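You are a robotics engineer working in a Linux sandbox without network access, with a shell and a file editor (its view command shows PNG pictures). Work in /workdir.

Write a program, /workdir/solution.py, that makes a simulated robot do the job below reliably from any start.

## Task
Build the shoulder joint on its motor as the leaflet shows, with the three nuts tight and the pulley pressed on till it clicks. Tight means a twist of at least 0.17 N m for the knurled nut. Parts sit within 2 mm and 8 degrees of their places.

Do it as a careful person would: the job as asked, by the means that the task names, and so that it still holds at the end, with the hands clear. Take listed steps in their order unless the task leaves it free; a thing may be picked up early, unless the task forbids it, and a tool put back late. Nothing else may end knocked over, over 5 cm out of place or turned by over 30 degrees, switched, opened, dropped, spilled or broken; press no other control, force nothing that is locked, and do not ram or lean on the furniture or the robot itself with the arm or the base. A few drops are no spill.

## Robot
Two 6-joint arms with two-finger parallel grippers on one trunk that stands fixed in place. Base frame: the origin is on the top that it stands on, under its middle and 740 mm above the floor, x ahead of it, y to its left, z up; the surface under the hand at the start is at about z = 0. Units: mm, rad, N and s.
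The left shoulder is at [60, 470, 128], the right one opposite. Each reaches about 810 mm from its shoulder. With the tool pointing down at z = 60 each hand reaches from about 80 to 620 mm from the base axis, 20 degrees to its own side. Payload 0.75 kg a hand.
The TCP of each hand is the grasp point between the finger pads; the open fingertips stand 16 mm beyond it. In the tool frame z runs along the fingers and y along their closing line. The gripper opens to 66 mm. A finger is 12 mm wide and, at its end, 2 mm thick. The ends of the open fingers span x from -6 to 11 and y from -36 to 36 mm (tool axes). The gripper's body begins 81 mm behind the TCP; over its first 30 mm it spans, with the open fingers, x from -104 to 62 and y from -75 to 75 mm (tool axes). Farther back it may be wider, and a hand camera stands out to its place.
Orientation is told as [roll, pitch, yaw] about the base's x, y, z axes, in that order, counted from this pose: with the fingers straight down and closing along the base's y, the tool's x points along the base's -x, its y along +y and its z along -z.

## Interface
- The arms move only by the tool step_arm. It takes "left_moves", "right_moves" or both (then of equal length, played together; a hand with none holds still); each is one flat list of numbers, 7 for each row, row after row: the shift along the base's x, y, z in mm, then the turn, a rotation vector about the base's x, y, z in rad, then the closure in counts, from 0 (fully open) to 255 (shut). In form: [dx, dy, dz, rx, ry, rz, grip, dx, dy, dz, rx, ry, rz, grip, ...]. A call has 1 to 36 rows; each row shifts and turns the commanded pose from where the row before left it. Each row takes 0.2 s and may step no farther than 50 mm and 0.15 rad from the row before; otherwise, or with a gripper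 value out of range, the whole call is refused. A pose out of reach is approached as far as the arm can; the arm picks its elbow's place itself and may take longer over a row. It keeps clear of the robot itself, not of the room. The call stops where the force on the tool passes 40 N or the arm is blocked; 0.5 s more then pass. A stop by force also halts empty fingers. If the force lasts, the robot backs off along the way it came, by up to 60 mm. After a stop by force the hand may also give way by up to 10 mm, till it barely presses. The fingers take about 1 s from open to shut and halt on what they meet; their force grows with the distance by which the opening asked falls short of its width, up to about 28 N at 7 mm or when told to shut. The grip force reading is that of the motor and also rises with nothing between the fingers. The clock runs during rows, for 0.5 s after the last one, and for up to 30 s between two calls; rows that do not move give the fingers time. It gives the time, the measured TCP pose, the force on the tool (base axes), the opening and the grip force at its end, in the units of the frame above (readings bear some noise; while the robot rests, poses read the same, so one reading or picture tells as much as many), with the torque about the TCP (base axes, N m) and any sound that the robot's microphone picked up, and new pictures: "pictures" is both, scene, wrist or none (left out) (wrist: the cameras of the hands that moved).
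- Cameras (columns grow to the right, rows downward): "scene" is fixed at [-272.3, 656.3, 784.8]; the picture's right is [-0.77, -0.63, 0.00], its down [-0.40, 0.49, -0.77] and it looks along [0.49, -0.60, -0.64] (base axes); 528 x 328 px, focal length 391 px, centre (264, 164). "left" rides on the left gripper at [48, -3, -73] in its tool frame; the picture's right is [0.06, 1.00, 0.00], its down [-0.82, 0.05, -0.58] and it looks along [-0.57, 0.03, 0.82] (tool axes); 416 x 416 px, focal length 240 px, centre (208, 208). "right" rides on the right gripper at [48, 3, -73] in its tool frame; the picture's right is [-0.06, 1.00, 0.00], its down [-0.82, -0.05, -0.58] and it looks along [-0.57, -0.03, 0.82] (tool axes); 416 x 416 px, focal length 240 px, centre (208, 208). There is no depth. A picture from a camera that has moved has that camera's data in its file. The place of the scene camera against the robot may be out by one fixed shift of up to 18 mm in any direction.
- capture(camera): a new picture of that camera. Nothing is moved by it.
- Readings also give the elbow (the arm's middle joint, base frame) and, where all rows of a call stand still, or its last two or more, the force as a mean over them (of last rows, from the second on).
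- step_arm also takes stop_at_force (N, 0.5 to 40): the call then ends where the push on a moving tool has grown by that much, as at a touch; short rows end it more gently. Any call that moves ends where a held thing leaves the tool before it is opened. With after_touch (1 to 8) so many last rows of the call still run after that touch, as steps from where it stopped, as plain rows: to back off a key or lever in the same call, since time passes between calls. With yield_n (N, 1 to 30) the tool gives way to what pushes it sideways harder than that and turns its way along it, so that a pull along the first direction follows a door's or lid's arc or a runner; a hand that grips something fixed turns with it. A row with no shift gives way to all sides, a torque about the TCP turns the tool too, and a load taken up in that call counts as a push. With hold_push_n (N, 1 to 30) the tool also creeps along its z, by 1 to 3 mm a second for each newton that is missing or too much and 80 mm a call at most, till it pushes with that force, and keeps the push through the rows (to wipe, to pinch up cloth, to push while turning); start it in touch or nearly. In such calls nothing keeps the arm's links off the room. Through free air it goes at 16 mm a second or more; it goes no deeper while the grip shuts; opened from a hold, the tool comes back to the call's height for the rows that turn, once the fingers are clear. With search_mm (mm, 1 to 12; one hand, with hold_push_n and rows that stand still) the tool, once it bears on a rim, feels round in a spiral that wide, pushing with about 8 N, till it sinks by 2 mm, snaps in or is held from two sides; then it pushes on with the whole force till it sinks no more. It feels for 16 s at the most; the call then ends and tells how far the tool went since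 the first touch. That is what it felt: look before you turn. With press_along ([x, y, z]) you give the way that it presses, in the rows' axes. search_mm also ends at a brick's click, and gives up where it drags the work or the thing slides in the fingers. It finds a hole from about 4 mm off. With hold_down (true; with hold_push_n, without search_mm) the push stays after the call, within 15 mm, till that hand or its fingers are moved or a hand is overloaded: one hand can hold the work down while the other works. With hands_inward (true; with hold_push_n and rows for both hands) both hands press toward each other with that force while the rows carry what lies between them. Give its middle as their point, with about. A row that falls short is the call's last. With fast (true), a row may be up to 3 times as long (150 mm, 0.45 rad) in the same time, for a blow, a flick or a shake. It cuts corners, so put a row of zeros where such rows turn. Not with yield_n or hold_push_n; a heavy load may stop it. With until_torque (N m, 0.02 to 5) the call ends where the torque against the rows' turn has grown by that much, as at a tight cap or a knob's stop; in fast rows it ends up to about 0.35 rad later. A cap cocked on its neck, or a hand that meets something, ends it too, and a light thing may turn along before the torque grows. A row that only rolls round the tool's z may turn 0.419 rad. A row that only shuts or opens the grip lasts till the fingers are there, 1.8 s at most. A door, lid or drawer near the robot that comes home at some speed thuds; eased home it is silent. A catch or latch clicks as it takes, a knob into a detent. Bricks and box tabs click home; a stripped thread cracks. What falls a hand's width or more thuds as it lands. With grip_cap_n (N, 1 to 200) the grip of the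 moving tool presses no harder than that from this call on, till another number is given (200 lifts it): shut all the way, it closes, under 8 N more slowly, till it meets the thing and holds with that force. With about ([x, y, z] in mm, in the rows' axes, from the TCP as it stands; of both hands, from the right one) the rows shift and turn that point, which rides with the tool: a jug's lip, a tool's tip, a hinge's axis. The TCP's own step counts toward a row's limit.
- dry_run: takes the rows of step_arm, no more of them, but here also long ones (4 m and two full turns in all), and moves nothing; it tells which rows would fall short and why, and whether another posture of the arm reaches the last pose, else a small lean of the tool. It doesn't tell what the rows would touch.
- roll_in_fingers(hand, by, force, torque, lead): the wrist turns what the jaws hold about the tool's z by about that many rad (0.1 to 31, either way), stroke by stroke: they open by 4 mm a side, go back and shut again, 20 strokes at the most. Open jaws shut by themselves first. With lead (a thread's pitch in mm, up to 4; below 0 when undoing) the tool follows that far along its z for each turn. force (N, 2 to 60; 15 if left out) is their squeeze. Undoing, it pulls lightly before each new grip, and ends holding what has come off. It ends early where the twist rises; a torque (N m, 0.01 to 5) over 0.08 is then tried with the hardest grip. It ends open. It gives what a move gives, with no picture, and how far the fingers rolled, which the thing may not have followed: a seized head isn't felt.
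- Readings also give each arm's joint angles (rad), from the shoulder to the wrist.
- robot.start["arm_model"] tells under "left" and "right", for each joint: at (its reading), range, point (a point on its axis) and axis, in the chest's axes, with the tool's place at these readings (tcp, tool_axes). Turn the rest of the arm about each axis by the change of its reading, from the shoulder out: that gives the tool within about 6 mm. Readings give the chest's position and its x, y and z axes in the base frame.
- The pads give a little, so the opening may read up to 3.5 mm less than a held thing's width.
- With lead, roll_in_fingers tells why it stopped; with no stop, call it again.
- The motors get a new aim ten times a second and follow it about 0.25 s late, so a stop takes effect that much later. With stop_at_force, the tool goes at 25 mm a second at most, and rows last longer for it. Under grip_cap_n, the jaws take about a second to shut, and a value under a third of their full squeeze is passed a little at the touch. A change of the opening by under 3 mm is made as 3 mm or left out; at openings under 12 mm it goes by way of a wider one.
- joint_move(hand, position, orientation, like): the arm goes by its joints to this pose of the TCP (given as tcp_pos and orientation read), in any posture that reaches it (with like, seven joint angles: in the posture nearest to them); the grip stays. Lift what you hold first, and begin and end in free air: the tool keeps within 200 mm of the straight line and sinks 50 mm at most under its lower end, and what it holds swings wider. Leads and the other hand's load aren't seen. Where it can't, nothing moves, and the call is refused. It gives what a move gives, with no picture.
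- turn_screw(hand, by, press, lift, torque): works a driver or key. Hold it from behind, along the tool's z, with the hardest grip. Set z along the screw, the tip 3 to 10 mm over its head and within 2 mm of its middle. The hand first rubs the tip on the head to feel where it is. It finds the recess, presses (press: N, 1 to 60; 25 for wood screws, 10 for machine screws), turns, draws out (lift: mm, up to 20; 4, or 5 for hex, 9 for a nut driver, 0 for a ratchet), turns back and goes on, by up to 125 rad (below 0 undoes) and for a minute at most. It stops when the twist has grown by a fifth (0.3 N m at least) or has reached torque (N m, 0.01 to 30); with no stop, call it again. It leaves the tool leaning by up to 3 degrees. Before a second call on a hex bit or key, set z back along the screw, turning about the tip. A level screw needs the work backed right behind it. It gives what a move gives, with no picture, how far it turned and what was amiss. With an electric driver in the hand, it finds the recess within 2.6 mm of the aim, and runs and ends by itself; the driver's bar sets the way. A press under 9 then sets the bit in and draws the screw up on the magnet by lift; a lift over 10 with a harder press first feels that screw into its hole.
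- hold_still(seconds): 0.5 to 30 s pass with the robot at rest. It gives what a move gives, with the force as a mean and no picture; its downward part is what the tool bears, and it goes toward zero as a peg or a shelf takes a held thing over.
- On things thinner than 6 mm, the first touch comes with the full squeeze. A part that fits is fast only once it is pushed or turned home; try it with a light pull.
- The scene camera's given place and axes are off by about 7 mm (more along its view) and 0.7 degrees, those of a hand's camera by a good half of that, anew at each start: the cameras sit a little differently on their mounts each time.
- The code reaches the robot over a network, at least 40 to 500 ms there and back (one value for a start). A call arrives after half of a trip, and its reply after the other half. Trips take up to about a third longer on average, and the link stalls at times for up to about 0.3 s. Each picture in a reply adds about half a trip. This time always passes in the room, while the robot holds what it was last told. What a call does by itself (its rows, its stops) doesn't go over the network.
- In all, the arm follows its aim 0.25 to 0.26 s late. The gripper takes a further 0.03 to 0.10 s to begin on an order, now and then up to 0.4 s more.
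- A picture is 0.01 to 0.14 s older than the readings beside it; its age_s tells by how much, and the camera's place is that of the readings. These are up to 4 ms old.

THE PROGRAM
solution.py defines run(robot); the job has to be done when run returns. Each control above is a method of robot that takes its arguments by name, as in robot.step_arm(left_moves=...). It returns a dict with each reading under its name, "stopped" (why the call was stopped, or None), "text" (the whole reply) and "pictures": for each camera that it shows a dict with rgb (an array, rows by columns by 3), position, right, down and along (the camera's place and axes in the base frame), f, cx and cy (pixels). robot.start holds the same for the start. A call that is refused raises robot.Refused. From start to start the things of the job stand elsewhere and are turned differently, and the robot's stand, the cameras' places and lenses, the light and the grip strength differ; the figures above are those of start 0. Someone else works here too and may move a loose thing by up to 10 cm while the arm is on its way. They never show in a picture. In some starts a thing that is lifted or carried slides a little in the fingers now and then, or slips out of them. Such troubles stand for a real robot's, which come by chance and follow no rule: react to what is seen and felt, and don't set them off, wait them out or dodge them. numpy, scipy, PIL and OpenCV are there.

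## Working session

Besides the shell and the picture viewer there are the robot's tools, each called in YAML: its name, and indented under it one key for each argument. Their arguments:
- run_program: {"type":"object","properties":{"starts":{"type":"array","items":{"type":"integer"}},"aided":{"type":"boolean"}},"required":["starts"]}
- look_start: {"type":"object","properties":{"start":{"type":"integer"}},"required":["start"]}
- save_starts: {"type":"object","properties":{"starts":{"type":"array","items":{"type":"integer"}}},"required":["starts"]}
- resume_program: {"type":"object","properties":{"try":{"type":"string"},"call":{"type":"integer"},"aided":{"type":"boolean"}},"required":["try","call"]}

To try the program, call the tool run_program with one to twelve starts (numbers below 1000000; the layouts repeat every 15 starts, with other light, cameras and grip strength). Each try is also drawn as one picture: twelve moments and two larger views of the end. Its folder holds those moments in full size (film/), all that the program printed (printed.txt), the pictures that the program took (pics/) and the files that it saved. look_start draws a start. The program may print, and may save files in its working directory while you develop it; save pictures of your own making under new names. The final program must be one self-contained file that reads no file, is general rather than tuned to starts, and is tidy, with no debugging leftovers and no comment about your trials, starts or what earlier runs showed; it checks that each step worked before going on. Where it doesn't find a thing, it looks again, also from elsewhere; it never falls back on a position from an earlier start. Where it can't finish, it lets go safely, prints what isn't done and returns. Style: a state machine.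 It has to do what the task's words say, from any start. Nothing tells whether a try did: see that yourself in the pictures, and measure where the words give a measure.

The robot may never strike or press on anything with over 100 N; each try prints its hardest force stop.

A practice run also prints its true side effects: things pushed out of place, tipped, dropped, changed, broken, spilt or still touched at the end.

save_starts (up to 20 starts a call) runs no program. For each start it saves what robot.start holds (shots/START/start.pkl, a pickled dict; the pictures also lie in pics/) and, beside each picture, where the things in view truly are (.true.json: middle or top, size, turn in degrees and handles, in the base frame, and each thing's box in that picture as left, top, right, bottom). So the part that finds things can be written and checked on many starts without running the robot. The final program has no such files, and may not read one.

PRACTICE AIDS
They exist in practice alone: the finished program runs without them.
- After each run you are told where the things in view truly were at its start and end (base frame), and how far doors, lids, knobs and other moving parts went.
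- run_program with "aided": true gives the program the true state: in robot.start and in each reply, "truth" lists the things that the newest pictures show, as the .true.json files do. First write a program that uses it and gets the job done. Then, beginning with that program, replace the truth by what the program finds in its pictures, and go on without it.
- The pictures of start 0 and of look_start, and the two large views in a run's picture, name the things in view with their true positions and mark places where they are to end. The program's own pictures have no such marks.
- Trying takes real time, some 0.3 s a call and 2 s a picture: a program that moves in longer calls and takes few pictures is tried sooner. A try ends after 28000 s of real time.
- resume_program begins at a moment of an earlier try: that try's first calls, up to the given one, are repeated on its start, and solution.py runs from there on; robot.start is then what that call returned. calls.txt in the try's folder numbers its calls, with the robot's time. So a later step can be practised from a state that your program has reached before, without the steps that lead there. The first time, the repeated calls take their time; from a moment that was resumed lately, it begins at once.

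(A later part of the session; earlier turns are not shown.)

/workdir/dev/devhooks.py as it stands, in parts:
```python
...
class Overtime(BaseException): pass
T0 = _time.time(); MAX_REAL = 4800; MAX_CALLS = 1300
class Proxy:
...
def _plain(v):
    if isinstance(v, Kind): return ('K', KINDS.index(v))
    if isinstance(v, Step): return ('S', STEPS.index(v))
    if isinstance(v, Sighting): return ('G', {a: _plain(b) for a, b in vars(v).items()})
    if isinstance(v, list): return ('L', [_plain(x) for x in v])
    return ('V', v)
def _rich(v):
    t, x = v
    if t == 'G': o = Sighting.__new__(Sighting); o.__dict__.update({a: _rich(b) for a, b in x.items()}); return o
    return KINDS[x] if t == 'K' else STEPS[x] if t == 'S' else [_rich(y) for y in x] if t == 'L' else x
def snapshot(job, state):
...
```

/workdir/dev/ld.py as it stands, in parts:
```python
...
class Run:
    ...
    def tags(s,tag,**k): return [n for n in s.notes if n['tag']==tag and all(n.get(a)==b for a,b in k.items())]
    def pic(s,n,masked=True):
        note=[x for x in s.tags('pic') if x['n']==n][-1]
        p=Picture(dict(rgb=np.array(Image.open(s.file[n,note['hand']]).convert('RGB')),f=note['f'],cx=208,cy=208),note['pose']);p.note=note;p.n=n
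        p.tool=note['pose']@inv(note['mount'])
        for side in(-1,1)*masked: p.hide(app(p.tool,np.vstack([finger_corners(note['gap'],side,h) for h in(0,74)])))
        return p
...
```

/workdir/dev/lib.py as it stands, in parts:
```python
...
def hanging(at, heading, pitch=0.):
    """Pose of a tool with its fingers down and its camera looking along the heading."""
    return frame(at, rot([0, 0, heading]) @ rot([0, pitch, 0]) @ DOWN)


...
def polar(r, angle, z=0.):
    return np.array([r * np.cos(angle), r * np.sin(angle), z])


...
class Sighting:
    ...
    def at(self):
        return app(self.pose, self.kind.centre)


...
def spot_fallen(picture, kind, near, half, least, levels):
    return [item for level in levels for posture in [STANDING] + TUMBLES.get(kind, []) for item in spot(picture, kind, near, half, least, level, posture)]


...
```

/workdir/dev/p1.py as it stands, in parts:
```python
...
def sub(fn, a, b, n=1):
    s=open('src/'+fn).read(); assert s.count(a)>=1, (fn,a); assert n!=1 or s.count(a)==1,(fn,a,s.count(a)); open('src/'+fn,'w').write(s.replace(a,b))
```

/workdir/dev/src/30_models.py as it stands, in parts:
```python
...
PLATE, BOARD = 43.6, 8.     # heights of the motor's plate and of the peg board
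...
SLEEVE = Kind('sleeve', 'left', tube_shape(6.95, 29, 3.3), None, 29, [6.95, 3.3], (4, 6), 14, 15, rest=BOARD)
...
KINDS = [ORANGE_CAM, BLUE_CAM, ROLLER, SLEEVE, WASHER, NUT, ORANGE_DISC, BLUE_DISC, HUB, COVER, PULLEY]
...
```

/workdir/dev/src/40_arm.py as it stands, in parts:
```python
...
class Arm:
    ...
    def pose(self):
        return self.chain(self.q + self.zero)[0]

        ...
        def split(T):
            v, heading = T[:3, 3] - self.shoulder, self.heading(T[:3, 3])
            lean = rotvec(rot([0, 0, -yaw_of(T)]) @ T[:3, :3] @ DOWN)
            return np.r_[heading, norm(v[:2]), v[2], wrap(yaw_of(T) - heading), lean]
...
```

```bash
cd /workdir/dev; sed -n 1,330p src/80_job.py
```

```text
# ---------------------------------------------------------------- the job, as a state machine

SURVEYS = (((270, 90, 0), (70, 170, 0), (50, 290, -1.1), (130, 290, 0), (290, 250, 0), (260, 380, 0)),
           ((180, 110, 0), (75, 180, -.3), (40, 270, -1.4), (100, 260, 0), (180, 330, 0), (340, 350, 0), (370, 200, 0), (330, 50, 0)))
LEANS = (0, .07, .14, .21, .3, -.07, -.14)
HOVER = 45.
CRUISE = 135.
THREAD = 38.    # rad that a nut turns from the stud's end to its seat, at 1 mm a turn
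SNUG, TIGHT, FIRM = .09, .17, .21   # N m beyond what it takes to turn a free nut
SETBACKS = 8    # so many are borne for each part


class Job:
    """Each state is a method that does one thing, checks it and returns the next state."""

    def __init__(self, robot):
        self.robot = robot
        self.arms = {hand: Arm(robot, hand) for hand in ('left', 'right')}
        self.arm = None
        self.todo, self.done = list(STEPS), []
        self.part = self.grip = self.seat = self.held = self.target = self.relay = self.remedy = None
        self.fallen = set()
        self.afresh()

    def afresh(self):
        self.setbacks, self.searches, self.letdowns, self.tried = 0, 0, [], []
        self.on_motor = self.captive = self.fastened = False
        self.strokes, self.bouts, self.turn_left = 0, 0, THREAD

    def advance(self, state):
        try:
            return state()
        except (Trouble, self.robot.Refused) as trouble:
            print(f'{state.__name__}: {trouble}')
            debug('TROUBLE', why=str(trouble))
            self.setbacks, self.remedy = self.setbacks + 1, getattr(trouble, 'remedy', None)
            if state in (self.give_up, self.finish):
                return self.report
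            return self.recover if self.setbacks <= SETBACKS else self.give_up

    # ---- what is known

    @property
    def step(self):
        return self.todo[0]

    @property
    def kind(self):
        return self.step.kind

    def assembly(self):
        shape = motor_shape()
        for step in self.done:
            shape.add(step.kind.shape, step.seat)
        return shape

    def obstacles(self):
        shape = Shape().solid(68, 0, PLATE, *self.arm.motor[:2, 3]).add(self.assembly(), self.arm.motor, edges=False)
        for item in self.arm.stock:
            if item is not self.part:
                shape.add(item.kind.shape, item.pose, edges=False)
        return shape

    def lowest(self, seat):
        """The lowest pose that the part gets to on its way to this seat while it is held."""
        return raised(self.arm.motor @ seat, self.step.goals[-1][2] - seat[2, 3] - 1)

    def tool_at(self, point, lean=0.):
        """The tool pose that has the held part at a point of the motor, turned as on its seat."""
        tilt = rot(polar(lean, self.step.low_side + PI / 2))
        return self.target @ frame(point, tilt @ self.seat[:3, :3]) @ inv(self.held)

    def where(self):
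        """The held part's origin in the motor's frame."""
        return (inv(self.target) @ self.arm.pose @ self.held)[:3, 3]

    def holding(self):
        return self.held is not None and -6 < self.arm.gap - self.kind.width < 2.5

    def is_home(self, rise):
        return self.fastened and rise < 2.5 if self.kind in (NUT, PULLEY) else rise < 1.8

    # ---- looking

    def look_at_motor(self, picture):
        """Where the motor is in this picture; None if it is not near its place."""
        shape, motor = self.assembly(), self.arm.motor
        fit = picture.fit(shape, motor, (2, 2, .7, .004, .004, .02))
        for turn in (0, -.07, .07, -.14, .14):
            if fit.score < .56:
                other = picture.fit(shape, picture.slide(shape, motor @ upright((0, 0, 0), turn), 40), (10, 10, .7, .004, .004, .1))
                fit = other if other.score > fit.score + .05 else fit
        debug('motor', score=fit.score, cnt=fit.count, d=diff(inv(motor) @ fit.pose))
        if fit.score > .52 and (gap_xy(fit.pose, motor) > 2.5 or abs(wrap(yaw_of(fit.pose) - yaw_of(motor))) > .02):
            self.follow_motor(fit.pose)
        return fit.pose if fit.score > .4 else None

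    def follow_motor(self, pose):
        change = upright((*pose[:2, 3], PLATE), yaw_of(pose)) @ inv(self.arm.motor)
        debug('MOTOR MOVED')
        for arm in self.arms.values():
            arm.motor = None if arm.motor is None else change @ arm.motor

    def look_at_held(self, picture):
        """Finds how the part sits in the fingers, in which it may have slid or swung."""
        kind, tool = self.kind, self.arm.pose
        if not self.holding():
            raise Trouble(f'the {kind.name} is not in the fingers')
        turn = .03 if kind.period and kind is not HUB else .001
        fit = picture.fit(kind.shape, tool @ self.held, (1, 1, .8, .03, .03, turn))
        if fit.score < .55:
            pads = frame((PAD_MIDDLE, 0, 13))
            for swing in (0, -.12, .12, -.25, .25):
                T = picture.slide(kind.shape, tool @ pads @ bump([0, 0, 0, 0, swing, 0]) @ inv(pads) @ self.held, 16)
                other = picture.fit(kind.shape, T, (3, 3, 3, .06, .06, 3 * turn))
                fit = other if other.score > fit.score + .06 else fit
        debug('held', score=fit.score, cnt=fit.count, d=diff(inv(self.held) @ inv(tool) @ fit.pose), gap=self.arm.gap)
        if fit.score > .3:
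            self.held = inv(tool) @ fit.pose
        picture.in_front = [(kind.shape, tool @ self.held)]

    def look_at_both(self):
        picture = self.arm.picture()
        self.look_at_held(picture)
        self.target = self.look_at_motor(picture)
        if self.target is None:
            raise Trouble('the motor is not where it was', self.relocate)

    def lose_sight(self):
        self.letdowns.append(self.part.at)
        self.arm.stock = []
        if len(self.letdowns) > 1:
            self.fallen.add(self.kind)
        raise Trouble(f'the {self.kind.name} is not as it was seen')

    def look_at_part(self, picture):
        """Finds where the chosen part now stands, if it is still there."""
        kind, part = self.kind, self.part
        prior = kind.resting(part.at, part.level, yaw_of(part.pose), part.posture)
        fit = picture.fit(kind.shape, picture.slide(kind.shape, part.pose, 20), leeway(kind, prior, .05), prior)
        debug('refit', score=fit.score, cnt=fit.count, d=diff(inv(part.pose) @ fit.pose), z=fit.pose[2, 3], paint=painted_right(picture, kind, fit.pose))
        if fit.score < .38 or not painted_right(picture, kind, fit.pose):
            self.lose_sight()
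        part.pose = fit.pose

    def look_at_seat(self, picture):
        """Finds the part on its seat or on the way there: its fit, and how far it is above the seat."""
        step, kind = self.step, self.kind
        picture.in_front = [(kind.shape, self.arm.motor @ step.seat)]
        motor = self.look_at_motor(picture)
        if motor is None:
            return None, 0.
        seat = motor @ step.seat
        picture.in_front = [(self.assembly(), motor)]
        fit = picture.fit(kind.shape, seat, (.4, .4, 1.5, .01, .01, .02))
        for rise in np.arange(2.5, step.entry[2] - step.seat[2, 3] + 2, 2.5):
            other = picture.fit(kind.shape, raised(seat, rise), (.6, .6, 1.5, .04, .04, .03))
            fit = other if other.score > fit.score + .05 else fit
        debug('check', score=fit.score, cnt=fit.count, d=diff(inv(seat) @ fit.pose), paint=painted_right(picture, kind, fit.pose))
        return fit, (inv(seat) @ fit.pose)[2, 3]

    # ---- moving

    def travel(self, goal, look=True):
        hang = 0 if self.held is None else max(0, self.kind.bite)
        self.arm.move(*route(self.arm, goal, CRUISE + hang), look=look)

    def rest_pose(self, arm):
        side = np.sign(arm.shoulder[1])
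        return hanging((250, side * 300, 220), -side * .73)

    def shift(self, path):
        """Leads the held part through these small offsets (x, y, z, turn) from where it is."""
        steps = self.arm.fine_steps(self.held[:3, 3]) @ frame(R=self.target[:3, :3])
        self.arm.nudge([steps @ offset for offset in path])

    def sink(self, goal, stirring):
        """Lowers the held part to a point, pressing lightly; where it sticks, it is stirred and twisted to and fro."""
        step, rounds = self.step, 0
        for _ in range(30):
            miss = goal - self.where()
            if miss[2] > -.7 or rounds == step.rounds or not self.holding():
                break
            turn = rotvec(self.tool_at(goal)[:3, :3] @ self.arm.pose[:3, :3].T)[2] * bool(self.kind.period)
            if stirring:
                path, vigour = [], min(1 + .4 * rounds, 2.4)
                for k in range(16):
                    x, y, _ = miss + polar(step.stir * vigour * min(1, (k + 1) / 2, (15 - k) / 6), step.low_side + (-1) ** rounds * k * PI / 5)
                    twist = step.twist * min(vigour, 1.5) * np.sin((k + 1) * PI / 4) * (-1) ** (rounds // 2)
                    path.append((x, y, -(2, 3, 1.5)[rounds % 3] * min(1, (k + 1) / 2), turn + twist))
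                self.shift(path)
            else:
                self.shift([(miss[0], miss[1], max(miss[2] - .5, -5) * k, turn) for k in (.3, .7, 1)])
            sunk = (goal - self.where() - miss)[2]
            debug('rock' if stirring else 'sink', off=self.where() - goal, z=self.where()[2], Fz=self.arm.reply[self.arm.hand + '_ft_force'][2])
            rounds += stirring
            stirring = sunk < 1.2 or (stirring and step.lean > 0)
        return self.where()[2] < goal[2] + .7

    def let_go(self):
        arm = self.arm
        arm.relax()
        arm.grip(max(arm.gap, self.kind.width + 5), more=True)
        self.held = None
        arm.move(raised(arm.pose, 15), raised(arm.pose, HOVER), free=False, more=True)
        arm.grip(66.5, look=True)

    # ---- states: finding and fetching a part

    def start(self):
        for arm in self.arms.values():
            arm.bend()
            arm.jump(self.rest_pose(arm))
        return self.next_part

    def next_part(self):
        """Each kind of part has its hand; the other one helps out if that has searched in vain twice."""
        if not self.todo:
            return self.finish
        arm = next(arm for hand, arm in self.arms.items() if (hand == self.kind.hand) != (self.searches == 2))
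        if self.arm not in (None, arm):
            self.travel(self.rest_pose(self.arm), look=False)
        self.arm, self.part = arm, None
        if arm.motor is None:
            calibrate(arm)
        return self.choose if any(item.kind is self.kind for item in arm.stock) else self.survey

    def survey(self):
        """Looks over the arm's side of the table; after a vain search, from nearer and more places."""
        arm, again = self.arm, min(self.searches, 1)
        arm.stock = []
        side = np.sign(arm.shoulder[1])
        for x, y, roll in SURVEYS[again]:
            at = np.array([x, y * side, 0.])
            self.travel(arm.viewpoint(at, 310 - 40 * again, side * (roll + .5 * (self.searches > 2)), .12, -110))
            picture = arm.picture()
            take_stock(arm, [item for kind in KINDS for item in spot(picture, kind, at, 210, .6, kind.rest, STANDING)])
            if self.kind in self.fallen:
                take_stock(arm, spot_fallen(picture, self.kind, at, 210, .6 - .15 * again, [BOARD / 2]))
        debug('stock', items=[(s.kind.name, *map(int, s.at[:2]), round(s.score, 2), round(s.posture, 1)) for s in arm.stock])
        if not any(item.kind is self.kind for item in arm.stock):
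            self.searches += 1
            self.fallen.add(self.kind)
            raise Trouble(f'no {self.kind.name} was found')
        return self.choose

    def choose(self):
        def promise(item):
            return item.score - .3 * (item.posture != STANDING) - .3 * sum(norm((item.at - at)[:2]) < 10 for at in self.letdowns)
        self.part = max((item for item in self.arm.stock if item.kind is self.kind), key=promise)
        return self.find_pins if self.kind is HUB else self.examine if self.kind in self.fallen else self.plan_grip

    def examine(self):
        """Looks from near by at a part that may have fallen, to see how it lies and on what."""
        arm, kind, obstacles = self.arm, self.kind, self.obstacles()
        views = [arm.viewpoint(self.part.at, 140, roll, pitch, -55) for roll in np.arange(-4, 5) / 2 for pitch in (0, .2)]
        self.travel(min(views, key=lambda T: awkwardness(arm, T, 66, obstacles)))
        seen = spot_fallen(arm.picture(), kind, self.part.at, 15, .4, sorted({0, BOARD, kind.rest}))
        debug('examine', seen=[(*map(int, s.at), round(s.score, 2), s.level, round(s.posture, 1)) for s in seen])
        if not seen:
            self.lose_sight()
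        part = max(seen, key=lambda item: item.score)
        arm.stock, self.part = [part if item is self.part else item for item in arm.stock], part
        return self.plan_grip

    def find_pins(self):
        """Looks under the hub's flange from the side to see how its pins stand."""
        arm, part = self.arm, self.part
        obstacles, votes = self.obstacles(), []
        views = [hanging(part.at + polar(-62, turn, 62), turn) for turn in np.arange(24) * PI / 12]
        views = [T for T in views if awkwardness(arm, T, 66, obstacles) < 100]
        for view in sorted(views, key=lambda T: awkwardness(arm, T, 66, obstacles))[:9:2]:
            if arm.reaches(*route(arm, view, CRUISE)):
                self.travel(view)
                picture = arm.picture()
                fit = fit_resting(picture, HUB, picture.slide(HUB.shape, part.pose, 12)[:3, 3], part.level)
                if fit.score < .38:
                    break
                votes.append(pin_turn(picture, fit.pose))
                debug('pins', score=fit.score, turn=np.degrees(votes[-1][0]), margin=votes[-1][1])
                agreed = sum(margin * np.exp(5j * turn) for turn, margin in votes)
                if abs(agreed) > .12:
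                    part.pose = upright(fit.pose[:3, 3], np.angle(agreed) / 5)
                    return self.plan_grip
        self.lose_sight()

    def pick_grip(self, options):
        """Settles on a grip within reach, unlike those tried before, and gives the place that goes with it."""
        def cost(option):
            tool = option[1] @ inv(option[2])
            return option[0] + 30 * sum(norm(diff(inv(tool) @ other) / [30, 30, 30, .25, .25, .25]) < 1 for other in self.tried)
        for _ in range(min(10, len(options))):
            price, pose, held, place = min(options, key=cost)
            tool = pose @ inv(held)
            self.tried.append(tool)
            if self.arm.reaches(*route(self.arm, raised(tool, HOVER), CRUISE), tool):
                self.grip, self.part.pose = held, pose
                debug('choose', kind=self.kind.name, cost=price, at=self.part.at, roll=wrap(yaw_of(tool) - self.arm.heading(tool[:3, 3])), lean=tilt_of(tool))
                return place

    def plan_grip(self):
        """Picks the grip that suits both the part's place and its seat."""
        arm, kind, place = self.arm, self.kind, None
        if self.part.posture == STANDING:
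            leans = (0,) if kind is NUT or kind.grips else LEANS
            place = self.pick_grip(upright_grips(arm, self.part, self.lowest(self.step.seat), leans, self.obstacles()))
        if place is None:
            raise Trouble(f'the {kind.name} cannot go to its seat from where it is', self.plan_relay)
        self.seat, self.relay = upright(self.step.seat[:3, 3], yaw_of(inv(arm.motor) @ place)), None
        return self.approach

    def plan_relay(self):
        """Finds a bare spot on which the part is stood, so that it can be taken from there in a better grip."""
        def drawback(at):
            return awkwardness(arm, hanging(at + (0, 0, 20), arm.heading(at)), 66, obstacles) + 3 * max(0, 100 - obstacles.distance(at[None]))
        arm, part, obstacles = self.arm, self.part, self.obstacles()
        near = np.array([190, .5 * arm.shoulder[1], 0])
        self.travel(arm.viewpoint(near, 330, 0, .12, -110))
        at = bare_spot(arm.picture(), near, drawback)
        if self.holding():
            places = [frame(at) @ turn @ frame(-self.kind.middle) for turn in twins(ROLLER, np.eye(4))]
            self.relay = min(places, key=lambda T: awkwardness(arm, T @ inv(self.held), 66, obstacles))
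            return self.set_down
        if part.posture == STANDING:
            self.relay = self.pick_grip(upright_grips(arm, part, upright(at), LEANS + (-.3, .45, -.45), obstacles))
        else:
            self.relay = self.pick_grip(righting_grips(arm, part, at, obstacles))
        debug('relay', at=at, ok=self.relay is not None)
```

```bash
cd /workdir/dev; sed -n 331,640p src/80_job.py; cat ld.py; cat x7.py
```

```text
        if self.relay is None:
            self.letdowns.append(part.at)
            self.searches += 1
            raise Trouble(f'the {self.kind.name} cannot be reached')
        return self.approach

    def approach(self):
        self.arm.counts = 0
        self.travel(raised(self.part.pose @ inv(self.grip), HOVER))
        self.look_at_part(self.arm.picture())
        return self.take

    def take(self):
        arm, kind, part = self.arm, self.kind, self.part
        arm.grip(kind.width + 9, more=True)
        arm.move(part.pose @ inv(self.grip), look=True)
        self.look_at_part(arm.picture())
        arm.settle(part.pose @ inv(self.grip), np.array([PAD_MIDDLE, 0, 12]), .7, .02)
        held = inv(arm.pose) @ part.pose
        arm.grip(0, more=True)
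        debug('take', off=app(held, kind.middle) - app(self.grip, kind.middle))
        self.held = frame((0, (app(self.grip, kind.centre) - app(held, kind.centre))[1], 0)) @ held
        arm.stock = [item for item in arm.stock if item is not part]
        arm.move(raised(arm.pose, 12), raised(arm.pose, HOVER), look=True, free=False)
        self.look_at_held(arm.picture())
        return self.carry

    def set_down(self):
        arm, self.on_motor = self.arm, False
        self.travel(raised(self.relay @ inv(self.held), 25))
        self.look_at_held(arm.picture())
        arm.move(raised(self.relay @ inv(self.held), 5))
        arm.move(raised(self.relay @ inv(self.held), -1), free=False)
        pose = arm.pose @ self.held
        self.let_go()
        self.relay = None
        arm.stock.append(Sighting(self.kind, Fit(self.kind.resting(app(pose, self.kind.centre), 0, yaw_of(pose), STANDING), 2.), 0))
        return self.choose

    # ---- states: putting it on the motor

    def carry(self):
        if self.relay is not None:
            return self.set_down
        top = max(solid[4] for solid in self.assembly().solids)
        self.target, self.on_motor = self.arm.motor, True
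        self.travel(self.tool_at((*self.step.entry[:2], top + 8), self.step.lean))
        self.look_at_both()
        return self.align

    def align(self):
        arm, step = self.arm, self.step
        arm.move(self.tool_at(step.entry + (0, 0, 3.5), step.lean), look=True)
        self.look_at_both()
        planned, room = (self.obstacles().distance(app(self.lowest(self.seat) @ inv(held), tool_points(arm.gap))) for held in (self.grip, self.held))
        debug('room', planned=planned, room=room)
        if room < min(0, planned) - 1.2:
            raise Trouble(f'the {self.kind.name} has slid in the fingers', self.plan_relay)
        arm.settle(self.tool_at(step.entry + (0, 0, 2.5), step.lean), self.held[:3, 3], .55, .01 if self.kind.period else 1.)
        debug('hover', off=self.where() - step.entry)
        return self.insert

    def insert(self):
        arm, step = self.arm, self.step
        for k, goal in enumerate(step.goals):
            for _ in range(5 if k else 0):
                before = self.where()[2]
                if before < goal[2] + 6.7:
                    break
                arm.move(self.tool_at((*goal[:2], max(before - 8, goal[2] + 3.7)), .7 * step.lean), free=False)
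                debug('down', off=self.where() - goal, z=self.where()[2], Fz=arm.reply[arm.hand + '_ft_force'][2])
                if before - self.where()[2] < 1.5:
                    break
            if not self.sink(goal, step.lean > 0 and k > 0):
                if goal is step.goals[-1] and self.where()[2] < goal[2] + (4 if k else 2):
                    break
                raise Trouble(f'the {self.kind.name} does not go on')
        if step.goals[-1][2] < step.seat[2, 3] + 1.5:
            self.shift([(0, 0, -2, 0), (0, 0, -5, 0)])
            debug('seated', off=self.where() - step.seat[:3, 3], Fz=arm.reply[arm.hand + '_ft_force'][2])
        return {NUT: self.catch_thread, PULLEY: self.press}.get(self.kind, self.release)

    def release(self):
        self.let_go()
        return self.check

    def check(self):
        fit, rise = self.look_at_seat(self.arm.picture())
        return self.tick_off if fit and fit.score > .45 and self.is_home(rise) else self.inspect

    def inspect(self):
        """Looks at the seat from other sides; a part that hangs above it is taken again."""
        arm, kind, fits = self.arm, self.kind, []
        for roll in (0, .9, -.9):
            self.travel(arm.viewpoint(app(arm.motor @ self.step.seat, (0, 0, kind.level)), 155, roll, 0, -45))
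            fit, rise = self.look_at_seat(arm.picture())
            fits.append(fit)
            if fit and fit.score > .45:
                if self.is_home(rise):
                    return self.tick_off
                self.part = Sighting(kind, fit, fit.pose[2, 3])
                raise Trouble(f'the {kind.name} is not home', {NUT: self.reach_nut, PULLEY: self.press_top}.get(kind, self.plan_grip))
        if not any(fits):
            raise Trouble('the motor is not where it was', self.relocate)
        if self.fastened:
            return self.tick_off
        if self.captive and kind is NUT:
            return self.reach_nut
        self.on_motor = self.captive = False
        raise Trouble(f'the {kind.name} is not on the motor', self.survey)

    def tick_off(self):
        self.done.append(self.todo.pop(0))
        self.afresh()
        return self.next_part

    # ---- states: fastening

    def room_to_turn(self):
        return max(0, self.arm.roll - sweep(self.arm, self.arm.pose[:3, 3])[0])

    def wind(self, turn, press=0.):
        """Turns the held nut clockwise by a little, round its own axis."""
        self.shift([(0, 0, -press, -turn * k) for k in (.4, .8, 1)])
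        self.turn_left -= turn

    def catch_thread(self):
        """Gives the nut its first turn, then pulls lightly to feel that the thread holds it."""
        self.turn_left, self.captive = THREAD, True
        for _ in range(3):
            self.wind(min(.4, self.room_to_turn()), 1.)
            debug('wind', off=self.where() - self.step.seat[:3, 3], twist=self.arm.twist, Fz=self.arm.reply['left_ft_force'][2])
        before = self.where()[2]
        self.shift([(0, 0, 2, 0), (0, 0, 4.5, 0)])
        debug('pull', rose=self.where()[2] - before, Fz=self.arm.reply['left_ft_force'][2])
        if self.where()[2] - before > 2.2 or not self.holding():
            self.captive = False
            raise Trouble('the thread has not taken the nut')
        return self.regrip

    def reach_nut(self):
        """Brings the open fingers back round a nut that is on its stud."""
        arm, self.captive, self.fastened = self.arm, True, False
        nut = app(arm.motor @ self.step.seat, (0, 0, max(0, self.turn_left) / (2 * PI)))
        tool = upright(nut, arm.heading(nut)) @ inv(in_hand(0, (0, 0, NUT.bite)))
        self.travel(raised(tool, HOVER))
        arm.grip(NUT.width + 17, more=True)
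        arm.move(tool)
        return self.regrip

    def regrip(self):
        """Opens, turns the hand back and looks how far the nut has come.

        It is then taken near the wrist's axis to be spun, or in the middle of the pads to be tightened."""
        arm = self.arm
        self.strokes += 1
        if self.strokes > 30:
            raise Trouble('the nut does not run down its thread', self.give_up)
        arm.relax()
        arm.grip(NUT.width + 17, more=True)
        self.held = None
        arm.roll_by(sweep(arm, arm.pose[:3, 3])[1] - arm.roll, look=True)
        fit, rise = self.look_at_seat(arm.picture())
        if fit is None:
            raise Trouble('the motor is not where it was', self.relocate)
        if fit.score > .45:
            self.turn_left += .4 * (2 * PI * rise - self.turn_left)
        nut = upright(app(fit.pose, (0, 0, max(0, self.turn_left) / (2 * PI) - rise)), yaw_of(arm.pose))
        along = .3 if self.turn_left > 4 else PAD_MIDDLE
        tool = nut @ inv(frame((along, 0, 16 + NUT.bite), DOWN))
        if tilt_of(arm.pose) > .035 or norm(arm.miss(tool)) > 5:
            arm.move(tool)
        arm.settle(tool, np.array([along, 0, 10]), .8)
        held = inv(arm.pose) @ nut
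        arm.relax()
        arm.grip(0, more=True)
        self.held, self.target = frame((0, -held[1, 3], 0)) @ held, arm.motor
        debug('regrip', left=self.turn_left, held=held[:3, 3], tilt=np.degrees(tilt_of(arm.pose)))
        return self.tighten if along == PAD_MIDDLE else self.run_down

    def run_down(self):
        """Spins the nut clockwise as far as the hand has room to, but not quite to its seat."""
        arm, turn = self.arm, min(self.room_to_turn(), self.turn_left - 2.5)
        arm.roll_by(-turn)
        debug('spin', turn=turn, left=self.turn_left - turn, twist=arm.twist, gap=arm.gap, off=self.where() - self.step.seat[:3, 3])
        if not self.holding():
            raise Trouble('the fingers missed the nut')
        self.turn_left -= turn
        arm.drags.append(arm.twist)
        return self.regrip

    def tighten(self):
        """Turns the nut on, in small steps once it bears, until it resists firmly.

        A seated nut makes the pads ride over its knurls, so the twist swells and ebbs; its peak is what counts."""
        arm, felt = self.arm, []
        for _ in range(30):
            turn = .08 if felt else .3
            if self.room_to_turn() < (.01 if felt else turn):
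                break
            self.wind(turn)
            if not self.holding():
                raise Trouble('the fingers missed the nut')
            twist = arm.twist - np.median(arm.drags or [0])
            debug('turn', twist=twist, raw=arm.twist, left=self.turn_left, gap=arm.gap, off=self.where() - self.step.seat[:3, 3], roll=arm.roll)
            if felt or twist > SNUG:
                felt.append(twist)
            if max(felt[:-3], default=0) > FIRM or len(felt) == 12:
                break
        if len(felt) > 3:
            self.fastened = max(felt) > max(TIGHT, FIRM - .02 * self.bouts)
            self.bouts += 1
        return self.release if self.fastened else self.regrip

    def push_home(self, point, hardest):
        """Presses down, harder each time, until a click is heard."""
        arm, self.captive = self.arm, True
        for force in np.arange(3, hardest, 3):
            arm.push(force, point)
            debug('push', force=force, F=arm.reply['right_ft_force'], z=app(inv(arm.motor) @ arm.pose, point), clicks=arm.clicks, tilt=np.degrees(tilt_of(arm.pose)))
            if arm.clicks:
                self.fastened = True
                break

    def press(self):
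        self.arm.clicks = 0
        self.push_home(self.held[:3, 3], 19)
        return self.release

    def press_top(self):
        """Presses on the pulley with the tips of the shut fingers."""
        arm, tip = self.arm, np.array([PAD_MIDDLE, 0, 16])
        top = app(self.part.pose, (0, 0, PULLEY.level + 3))
        tool = hanging(top, arm.heading(top)) @ frame(-tip)
        self.travel(raised(tool, 25), look=False)
        arm.grip(0)
        arm.move(tool)
        arm.settle(tool, tip, 1)
        self.push_home(tip, 25)
        arm.move(raised(arm.pose, 15), raised(arm.pose, HOVER), free=False)
        arm.counts = 0
        return self.check

    # ---- states: setbacks and the end

    def recover(self):
        """Backs off into free air."""
        arm = self.arm or self.arms['left']
        if self.held is not None and (self.captive or not self.holding()):
            if not self.captive:
                self.fallen.add(self.kind)
            self.let_go()
        elif arm.pose[2, 3] < CRUISE:
            arm.move(raised(arm.pose, 12), raised(arm.pose, min(HOVER, CRUISE + 15 - arm.pose[2, 3])), free=False)
        if arm.astray:
            arm.jump(raised(arm.pose, 10))
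        return self.remedy or self.resume

    def resume(self):
        if self.arm is None:
            return self.start
        if self.holding():
            return self.plan_relay if self.setbacks % 3 == 0 and self.relay is None else self.carry
        self.held, self.arm.counts = None, 0
        return self.inspect if self.on_motor else self.next_part

    def relocate(self):
        """Finds the motor again after it has been moved."""
        arm, old = self.arm, self.arm.motor
        for roll in (0, .8, -.8):
            self.travel(arm.viewpoint(old[:3, 3], 270, roll, 0, -90))
            fit = find_motor(arm.picture(), self.assembly(), old[:3, 3])
            debug('relocate', score=fit.score)
            if fit.score > .42:
                self.follow_motor(fit.pose)
                return self.resume
        raise Trouble('the motor was not found', self.relocate)

    def give_up(self):
        """Sets down what the fingers hold, where it came from, and moves clear."""
        arm = self.arm or self.arms['left']
        if self.holding() and not self.captive:
            home = self.part.pose @ inv(self.held)
            self.travel(raised(home, HOVER))
            arm.move(raised(home, 1), free=False)
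        if self.held is not None:
            self.let_go()
        self.arm = arm
        return self.finish

    def finish(self):
        self.travel(self.rest_pose(self.arm), look=False)
        return self.report

    def report(self):
        print('Not done: ' + ', '.join(step.kind.name for step in self.todo) if self.todo else 'The joint is built.')


def run(robot):
    job = Job(robot)
    state = job.start
    while state:
        state = job.advance(state)
from lib import *
import pickle,glob,json,time
from PIL import Image
np.set_printoptions(precision=2,suppress=True,linewidth=220)
class Run:
    def __init__(s,name):
        s.dir=sorted(glob.glob(f'/workdir/runs/{name}*'))[0];d=pickle.load(open(s.dir+'/log.pkl','rb'));s.log,s.notes=d['log'],d['notes']
        fs=sorted(glob.glob(s.dir+'/pics/*.png'),key=lambda f:int(f.split('/')[-1].split('_')[0]));s.file={}
        for h in('left','right','scene'):
            ns=[l['n'] for l in s.log if h in l['pics']];f=[x for x in fs if x.endswith(h+'.png')]
            if ns: s.file.update({(n,h):x for n,x in zip(ns,f[len(f)-len(ns):])})
    def tags(s,tag,**k): return [n for n in s.notes if n['tag']==tag and all(n.get(a)==b for a,b in k.items())]
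    def pic(s,n,masked=True):
        note=[x for x in s.tags('pic') if x['n']==n][-1]
        p=Picture(dict(rgb=np.array(Image.open(s.file[n,note['hand']]).convert('RGB')),f=note['f'],cx=208,cy=208),note['pose']);p.note=note;p.n=n
        p.tool=note['pose']@inv(note['mount'])
        for side in(-1,1)*masked: p.hide(app(p.tool,np.vstack([finger_corners(note['gap'],side,h) for h in(0,74)])))
        return p
def draw(p,items=(),scale=3,at=None,half=70,mask=False):
    im=np.clip(p.image,0,255).astype(np.uint8)
    if mask: im=np.where(p.hidden[...,None]>0,im//2+np.array([0,0,90],np.uint8),im)
    im=cv2.resize(im,None,fx=scale,fy=scale,interpolation=cv2.INTER_CUBIC)
    for shape,T in items:
        P,uv,n=p.outline(shape,T)
        if len(P)==0: continue
        d,w=p.nearest_edges(uv,n,.8);w=w*np.exp(-(d/.85)**2)
        for q,k in zip(uv,w): im[tuple(np.round((q+.5)*scale-.5).astype(int)[::-1])]=(255*(1-k),255*k,0)
    if at is not None:
        u,v=np.round(p.project(np.array(at,float))*scale).astype(int);h=int(half*scale);im=np.pad(im,((h,h),(h,h),(0,0)));u=int(np.clip(u,0,416*scale));v=int(np.clip(v,0,416*scale));im=im[v:v+2*h,u:u+2*h]
    im=np.ascontiguousarray(im[::-1,::-1]);cv2.putText(im,str(getattr(p,'n','')),(3,14),0,.5,(255,255,0));return im
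def sheet(ims,cols,fn='/workdir/tmp/m.png'):
    ims=list(ims);h=max(i.shape[0] for i in ims);w=max(i.shape[1] for i in ims);ims=[np.pad(i,((0,h-i.shape[0]),(0,w-i.shape[1]),(0,0))) for i in ims]
    while len(ims)%cols: ims.append(np.zeros_like(ims[0]))
    cv2.imwrite(fn,np.vstack([np.hstack(ims[i:i+cols]) for i in range(0,len(ims),cols)])[...,::-1])
VAR = dict(grow=0., tw=0., n=13)
_sink = Job.sink
def sink(self, goal, stirring):
    if self.kind is not ORANGE_DISC: return _sink(self, goal, stirring)
    step, rounds, v = self.step, 0, VAR
    for _ in range(30):
        miss = goal - self.where()
        if miss[2] > -.7 or rounds == 6 or not self.holding(): break
        turn = rotvec(self.tool_at(goal)[:3, :3] @ self.arm.pose[:3, :3].T)[2]
        if stirring:
            path, n = [], v['n']
            radius = step.stir * min(1 + v['grow'] * rounds, 2.6)
            for k in range(n):
                share = min(1, (k + 1) / 2, (n - 1 - k) / (n - 10))
                x, y, _ = miss + polar(radius * share, step.low_side + (-1) ** rounds * k * PI / 5)
                twist = v['tw'] * min(1 + .25 * rounds, 1.5) * np.sin(2 * PI * (k + 1) / (n / 2)) * (-1) ** (rounds // 2)
                path.append((x, y, -(2, 3, 1.5)[rounds % 3] * min(1, (k + 1) / 2), turn + twist))
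            self.shift(path)
        else:
            self.shift([(miss[0], miss[1], max(miss[2] - .5, -5) * k, turn) for k in (.3, .7, 1)])
        sunk = (goal - self.where() - miss)[2]
        debug('rock' if stirring else 'sink', off=self.where() - goal, z=self.where()[2], Fz=self.arm.reply['right_ft_force'][2], turn=np.degrees(turn), g=goal[2])
        rounds += stirring
        stirring = sunk < 1.2 or stirring
    return self.where()[2] < goal[2] + .7
_insert = Job.insert
def insert(self):
    if self.kind is not ORANGE_DISC: return _insert(self)
    arm, step = self.arm, self.step
    for k, goal in enumerate(step.goals[:3]):
        for _ in range(5 if k else 0):
            before = self.where()[2]
            if before < goal[2] + 6.7: break
            arm.move(self.tool_at((*goal[:2], max(before - 8, goal[2] + 3.7)), step.lean * .7), free=False)
            debug('down', off=self.where() - goal, z=self.where()[2])
            if before - self.where()[2] < 1.5: break
        if not self.sink(goal, k > 0): debug('TROUBLE'); break
    arm.move(raised(arm.pose, 12), self.tool_at(step.entry + (0, 0, 10), step.lean), free=False)
    return self.trial
PLAN = [dict(grow=g, tw=t, n=n) for g, t, n in ((.6, 0, 16), (0, .035, 16), (.6, .035, 16), (.4, .06, 16))] * 6
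def trial(self):
    if not PLAN: return None
    VAR.update(PLAN.pop(0)); debug('choose', kind='orange disc', cost=0, roll=0, lean=0, var=dict(VAR))
    return self.align
_carry = Job.carry
def carry(self):
    if self.kind is not ORANGE_DISC or self.relay is not None:
        if getattr(self, 'dropping', 0):
            self.arm.grip(self.kind.width + 3); self.held = None; self.arm.grip(66, look=True); self.arm.picture()
            debug('dropped', kind=self.kind.name, at=self.part.at)
            self.dropping -= 1; self.todo.pop(0)
            if self.dropping: return self.next_part
            for x, y, roll in SURVEYS[0] + SURVEYS[1][:4]:
                self.travel(self.arm.viewpoint(np.array([x, y, 0.]), 290, roll, .12, -110)); self.arm.picture()
            return self.next_part
        return _carry(self)
    _carry(self); return self.trial
_tick = Job.tick_off
def tick_off(self):
    nxt = _tick(self)
    if len(self.done) == 7:
        self.todo = [STEPS[12], STEPS[13], STEPS[(8, 9, 16)[int(self.arm.zero[0] * 1e6) % 3]]] + self.todo; self.dropping = 3
    return nxt
Job.sink, Job.insert, Job.trial, Job.carry, Job.tick_off = sink, insert, trial, carry, tick_off
MAX_REAL = 1700
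```

```bash
cd /workdir/dev; cat > q4.py <<'E'
from p1 import sub
sub('80_job.py', "views = [hanging(part.at + polar(-62, turn, 62), turn)", "views = [hanging(part.pose[:3, 3] + polar(-62, turn, 62), turn)")
E
cat p1.py | head -20; python3 q4.py
python3 - <<'E'
s=open('/workdir/dev/devhooks.py').read()
s=s.replace("MAX_REAL = 4800","MAX_REAL = 6500")
s=s.replace("    if isinstance(v, list): return ('L', [_plain(x) for x in v])\n","    if isinstance(v, list): return ('L', [_plain(x) for x in v])\n    if isinstance(v, set): return ('T', [_plain(x) for x in v])\n")
s=s.replace("    return KINDS[x] if t == 'K'","    if t == 'T': return {_rich(y) for y in x}\n    return KINDS[x] if t == 'K'")
open('/workdir/dev/devhooks.py','w').write(s)
E
./build.sh; ls /workdir/runs | grep 028; cat > t1.py <<'E'
from ld import *
import sys
class A: pass
cases={'0':(149,158),'1':(158,167),'18':(149,158),'19':(170,179),'23':(140,149),'6':(169,178),'14':(156,165)}
import os
for d in sorted(glob.glob('/workdir/runs/028*')):
    st=d.split('start')[-1].strip('_')
    if st not in cases: continue
    r=Run(os.path.basename(d)); a,b=cases[st]
    truth={}
    for l in r.log:
        if a<=l['n']<=b:
            for t in l['reply'].get('truth',[]) or []:
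                if any(w in t['name'] for w in('sleeve','spacer','washer','nut')): truth[t['name']]=t
    print('== start',st,[(k,tuple(np.round(t['centre']).astype(int).tolist()),round(t.get('tilt',0))) for k,t in truth.items()])
    for n in [x['n'] for x in r.tags('pic') if a<=x['n']<=b]:
        p=r.pic(n); ray=p.pose[:3,:3]@[0,-110/240,1]; at=p.pose[:3,3]-ray*p.pose[2,3]/ray[2]
        t0=time.time()
        s=spot_fallen(p,SLEEVE,at,210,.45,[BOARD/2])
        print(n,'%.1fs'%(time.time()-t0),[(int(i.at[0]),int(i.at[1]),'L' if i.posture else 'S',round(i.score,2)) for i in s])
E
python3 t1.py
```

```text
import re
def sub(fn, a, b, n=1):
    s=open('src/'+fn).read(); assert s.count(a)>=1, (fn,a); assert n!=1 or s.count(a)==1,(fn,a,s.count(a)); open('src/'+fn,'w').write(s.replace(a,b))
028_start0
028_start1
028_start10
028_start12
028_start14
028_start18
028_start19
028_start23
028_start26
028_start5
028_start6
028_start8
== start 0 [('spacer sleeve', (95, 262, 15), 90), ('nylon washer', (128, 145, 17), 0)]
149 0.5s [(132, 77, 'L', 0.52), (499, -85, 'L', 0.5), (498, -47, 'L', 0.47)]
150 0.5s [(76, 182, 'S', 0.79), (126, 78, 'L', 0.65), (2, -49, 'L', 0.49), (27, 6, 'L', 0.6), (139, -46, 'L', 0.51)]
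151 0.4s [(77, 179, 'S', 0.86), (105, 262, 'L', 0.67), (127, 78, 'L', 0.68)]
152 0.4s [(126, 80, 'L', 0.67), (103, 262, 'L', 0.76)]
153 0.4s []
154 0.4s []
155 0.4s [(127, 76, 'L', 0.8), (226, -11, 'L', 0.48), (-12, -60, 'L', 0.49), (-4, 22, 'L', 0.54)]
156 0.4s [(77, 181, 'S', 0.79), (126, 77, 'L', 0.65), (25, 5, 'L', 0.65), (-38, -16, 'L', 0.48), (24, -11, 'L', 0.48), (-25, 5, 'L', 0.48)]
157 0.4s [(77, 180, 'S', 0.88), (105, 262, 'L', 0.7)]
158 0.4s [(76, 180, 'S', 0.87), (126, 79, 'L', 0.66), (104, 263, 'L', 0.87)]
== start 1 [('spacer sleeve', (184, 312, 15), 90), ('nylon washer', (134, 162, 17), 0)]
158 0.4s []
159 0.4s [(81, 169, 'S', 0.48), (143, -72, 'L', 0.48), (-79, -40, 'L', 0.61)]
160 0.5s [(81, 168, 'S', 0.63), (84, 195, 'L', 0.53)]
161 0.4s [(80, 167, 'S', 0.65), (182, 309, 'L', 0.67), (83, 194, 'L', 0.67)]
162 0.4s []
163 0.4s [(180, 308, 'L', 0.64), (427, 447, 'L', 0.72)]
164 0.4s []
165 0.4s [(81, 169, 'S', 0.56), (83, 196, 'L', 0.57), (-40, 2, 'L', 0.45)]
166 0.5s [(81, 168, 'S', 0.68)]
167 0.4s [(81, 168, 'S', 0.66), (182, 310, 'L', 0.67), (83, 195, 'L', 0.64)]
== start 14 [('spacer sleeve', (151, 259, 23), 0), ('nylon washer', (106, 73, 1), 180)]
156 0.4s [(436, -34, 'L', 0.48), (425, 117, 'L', 0.46)]
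157 0.5s [(72, 171, 'S', 0.78), (59, 122, 'S', 0.84), (8, 3, 'L', 0.61)]
158 0.4s [(74, 171, 'S', 0.88), (60, 123, 'S', 0.87), (60, 120, 'L', 0.51)]
159 0.4s [(149, 252, 'S', 0.81), (73, 166, 'S', 0.89)]
160 0.4s [(430, 93, 'L', 0.46), (489, 130, 'L', 0.5)]
161 0.4s [(149, 246, 'S', 0.9), (147, 244, 'L', 0.47)]
162 0.4s [(57, 121, 'S', 0.9)]
163 0.4s [(59, 122, 'S', 0.86), (72, 170, 'S', 0.78), (126, -47, 'L', 0.5), (6, 1, 'L', 0.61), (-39, 2, 'L', 0.47)]
164 0.4s [(60, 123, 'S', 0.88), (74, 172, 'S', 0.85)]
165 0.4s [(149, 254, 'S', 0.87), (59, 120, 'S', 0.9), (73, 168, 'S', 0.9), (59, 118, 'L', 0.55)]
== start 18 [('spacer sleeve', (120, 309, 23), 0), ('nylon washer', (152, 163, 17), 0)]
149 0.5s [(422, -31, 'L', 0.5)]
150 0.4s [(92, 151, 'S', 0.73), (89, 182, 'L', 0.78), (75, -1, 'L', 0.48), (3, 6, 'L', 0.56)]
151 0.5s [(93, 148, 'S', 0.83), (111, 307, 'S', 0.65), (90, 179, 'L', 0.7)]
152 0.5s [(91, 150, 'S', 0.83), (109, 309, 'S', 0.64), (88, 181, 'L', 0.72), (118, 71, 'L', 0.49), (97, 61, 'L', 0.47)]
153 0.5s [(468, 37, 'L', 0.52)]
154 0.5s [(487, 174, 'L', 0.46), (413, 170, 'L', 0.5), (394, 192, 'L', 0.57)]
155 0.5s []
156 0.5s [(92, 151, 'S', 0.78), (89, 182, 'L', 0.75), (48, -22, 'L', 0.51), (1, 4, 'L', 0.51)]
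157 0.5s [(93, 148, 'S', 0.81), (90, 179, 'L', 0.65), (116, 301, 'L', 0.66)]
158 0.5s [(92, 151, 'S', 0.79), (110, 309, 'S', 0.72), (89, 181, 'L', 0.72), (99, 61, 'L', 0.46)]
== start 19 [('spacer sleeve', (111, 329, 23), 0), ('nylon washer', (168, 190, 17), 0)]
170 0.5s []
171 0.5s [(122, 150, 'L', 0.59), (122, 207, 'L', 0.56), (15, 5, 'L', 0.47)]
172 0.4s [(122, 150, 'L', 0.65), (123, 207, 'L', 0.63)]
173 0.4s [(112, 327, 'S', 0.59), (122, 147, 'L', 0.64), (122, 205, 'L', 0.66)]
174 0.4s [(514, 167, 'L', 0.46)]
175 0.4s []
176 0.5s []
177 0.5s [(122, 150, 'L', 0.59), (122, 208, 'L', 0.56), (61, -10, 'L', 0.46)]
178 0.4s [(122, 150, 'L', 0.67), (123, 207, 'L', 0.57)]
179 0.4s [(113, 327, 'S', 0.64), (122, 148, 'L', 0.69), (122, 206, 'L', 0.61)]
== start 23 [('spacer sleeve', (61, 333, 15), 90), ('nylon washer', (101, 192, 17), 0)]
140 0.5s [(394, 99, 'L', 0.48), (395, 69, 'L', 0.53)]
141 0.4s [(45, 188, 'S', 0.63), (120, 21, 'L', 0.46), (5, 6, 'L', 0.47), (142, 36, 'L', 0.52)]
142 0.4s [(45, 187, 'S', 0.69), (42, 237, 'S', 0.71), (56, 333, 'L', 0.65)]
143 0.5s [(40, 237, 'S', 0.8), (44, 187, 'S', 0.77), (55, 334, 'L', 0.67)]
144 0.4s [(474, 118, 'L', 0.46)]
145 0.4s []
146 0.4s []
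147 0.5s [(42, 238, 'S', 0.76), (45, 188, 'S', 0.69)]
148 0.4s [(45, 187, 'S', 0.68), (42, 237, 'S', 0.65), (57, 333, 'L', 0.65)]
149 0.5s [(41, 237, 'S', 0.76), (44, 187, 'S', 0.74), (219, 45, 'L', 0.46)]
== start 6 [('spacer sleeve', (105, 284, 23), 0), ('nylon washer', (137, 138, 17), 0), ('knurled nut', (215, 245, 7), 0)]
169 0.4s [(430, -74, 'L', 0.52)]
170 0.5s [(98, 133, 'S', 0.73), (93, 163, 'L', 0.67), (199, -54, 'L', 0.47)]
171 0.5s [(97, 128, 'S', 0.8), (111, 289, 'S', 0.71), (93, 158, 'L', 0.65), (98, 126, 'L', 0.48)]
172 0.5s [(96, 133, 'S', 0.79), (109, 292, 'S', 0.67), (91, 162, 'L', 0.73), (95, 130, 'L', 0.54)]
173 0.5s [(433, 42, 'L', 0.51), (492, 178, 'L', 0.46)]
174 0.4s [(499, 150, 'L', 0.53)]
175 0.5s [(96, 135, 'S', 0.81), (-4, 29, 'L', 0.45)]
176 0.5s [(97, 132, 'S', 0.77), (92, 162, 'L', 0.67), (24, -7, 'L', 0.48), (25, 8, 'L', 0.54)]
177 0.4s [(97, 129, 'S', 0.84), (92, 158, 'L', 0.66)]
178 0.4s [(96, 132, 'S', 0.8), (110, 291, 'S', 0.69), (96, 130, 'L', 0.48), (92, 161, 'L', 0.74)]
```

```bash
cd /workdir/runs; ls | sed 's/_start.*//' | uniq -c | tr '\n' ' '; echo; grep -h "TROUBLE why" 02[2-8]*/trace.txt | sed 's/.*why=//' | sort | uniq -c | sort -rn; grep -l "not in the fingers" */trace.txt
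```

```text
      1 002       1 003       1 004       3 005       3 006       3 007       1 008       1 009       1 010       2 011       1 012       1 013       1 014       1 015       1 016       1 017       3 018       6 019       1 020       1 021       1 022       1 023      10 024       1 025       1 026       6 027      12 028 
     14 the orange disc does not go on
     14 no roller was found
     12 the roller cannot be reached
      7 the orange disc cannot be reached
      6 a pose is out of reach
      5 no orange disc was found
      2 the orange cam is not where it was seen
      2 the nut is not where it was seen
      2 the nut is not home
      2 the left arm stopped short (stopped in row 7 (left hand): the arm was blocked (arm near the robot's body); the commanded pose is now the measured one)
      2 the left arm stopped short (stopped in row 4 (left hand): the held thing left the tool; the commanded pose is now the measured one)
      2 the left arm stopped short (out of reach)
      1 the thread has not taken the nut
      1 the sleeve is not where it was seen
      1 the right arm stopped short (stopped in row 6 (right hand): the force on the tool passed its limit at 47 N (the readings are from after the stop); the commanded pose is now the measured one)
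      1 the orange disc is not where it was seen
      1 the orange disc is not on the motor
      1 the orange disc is not in the fingers
      1 the left arm stopped short (stopped in row 7 (left hand): the held thing left the tool; the commanded pose is now the measured one)
      1 the left arm stopped short (stopped in row 1 (left hand): the arm was blocked; the commanded pose is now the measured one)
      1 the fingers missed the nut
      1 the cover is not where it was seen
019_start7/trace.txt
028_start12/trace.txt
```

```bash
cd /workdir/runs; for d in 026* 027* 028*; do echo "$d $(grep -c '^[0-9]* TAKE' $d/trace.txt) takes; big slides: $(grep ' held ' $d/trace.txt | python3 -c "
import sys,re
out=[]
for l in sys.stdin:
    m=re.search(r'd=\[(.*?)\]',l); v=list(map(float,m.group(1).split()))
    if max(map(abs,v[:3]))>2 or max(map(abs,v[3:]))>6: out.append(l.split()[0]+':'+','.join('%.0f'%x for x in v))
print(' '.join(out))")"; done
```

```text
026_start7 3 takes; big slides: 
027_start17 19 takes; big slides: 
027_start18 19 takes; big slides: 
027_start19 7 takes; big slides: 
027_start23 8 takes; big slides: 107:1,0,-2,-0,2,-0
027_start24 20 takes; big slides: 
027_start26 10 takes; big slides: 
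028_start0 11 takes; big slides: 
028_start1 11 takes; big slides: 
028_start10 11 takes; big slides: 
028_start12 12 takes; big slides: 
028_start14 11 takes; big slides: 
028_start18 11 takes; big slides: 
028_start19 12 takes; big slides: 61:1,0,-2,-0,2,-0 212:0,2,-0,0,0,-3
028_start23 11 takes; big slides: 110:0,-0,-2,-1,2,0
028_start26 11 takes; big slides: 
028_start5 11 takes; big slides: 
028_start6 11 takes; big slides: 
028_start8 11 takes; big slides: 
```

```bash
cd /workdir/runs; grep -H "held thing left" */trace.txt | grep TROUBLE | cut -c1-150; grep -B12 -A14 "held thing left" $(grep -l "held thing left" 02*/trace.txt | head -1) | cut -c1-200 | head -70
```

```text
021_start7/trace.txt:  354 TROUBLE why=the left arm stopped short (stopped in row 6 (left hand): the held thing left the tool; the commanded pose is n
023_start7/trace.txt:  302 TROUBLE why=the left arm stopped short (stopped in row 4 (left hand): the held thing left the tool; the commanded pose is n
023_start7/trace.txt:  332 TROUBLE why=the left arm stopped short (stopped in row 4 (left hand): the held thing left the tool; the commanded pose is n
024_start5/trace.txt:  560 TROUBLE why=the left arm stopped short (stopped in row 7 (left hand): the held thing left the tool; the commanded pose is n
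  344 sink off=[-0.30 0.26 1.05] z=40.65 Fz=5.10
  345 sink off=[-0.30 0.26 1.05] z=40.65 Fz=6.50
  346 rock off=[-0.28 0.21 1.05] z=40.65 Fz=-1.50
  347 rock off=[-0.31 0.27 1.05] z=40.65 Fz=-4.20
  348 rock off=[-0.37 0.20 1.06] z=40.66 Fz=4.80
  349 rock off=[-0.21 0.26 1.05] z=40.65 Fz=-6.40
  350 rock off=[-0.40 0.22 1.05] z=40.65 Fz=2.80
  351 rock off=[-0.31 0.16 1.06] z=40.66 Fz=0.70
  352 rock off=[-0.35 0.20 1.05] z=40.65 Fz=-6.50
  353 rock off=[-0.48 0.13 1.05] z=40.65 Fz=4.80
  353 TROUBLE why=the nut does not go on
353 RECOVER nut t=650.3
    354 step_arm says: stopped in row 6 (left hand): the held thing left the tool; the commanded pose is now the measured one
  354 TROUBLE why=the left arm stopped short (stopped in row 6 (left hand): the held thing left the tool; the commanded pose is now the measured one)
354 RECOVER nut t=652.4
358 RESUME nut t=657.5
358 INSPECT nut t=657.5
  359 motor score=0.19 cnt=1243 d=[0.04 -1.35 -1.80 0.02 0.16 -1.48]
  360 motor score=0.23 cnt=1289 d=[-0.72 -5.51 -2.34 -0.03 -0.13 2.00]
  361 motor score=0.48 cnt=1535 d=[-1.00 -9.81 0.51 0.11 -0.32 -0.65]
  361 check score=0.10 cnt=171 d=[-0.10 0.01 -0.49 -0.01 -0.05 -0.00] paint=True
  361 TROUBLE why=the nut is not on the motor
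361 RECOVER nut t=668.4
361 SURVEY nut t=668.4
  366 stock items=[('washer', 115, 154, 0.96), ('roller', 31, 314, 0.88), ('nut', 206, 154, 0.85), ('roller', 25, 265, 0.85), ('roller', 21, 214, 0.85), ('roller', 15, 165, 0.84), ('orange cam', 323, 
366 CHOOSE nut t=691.0
366 PLAN_GRIP nut t=691.0
  367 choose kind=nut cost=0.04 at=[206.40 154.81 -0.00] roll=-0.09 lean=0.00
```

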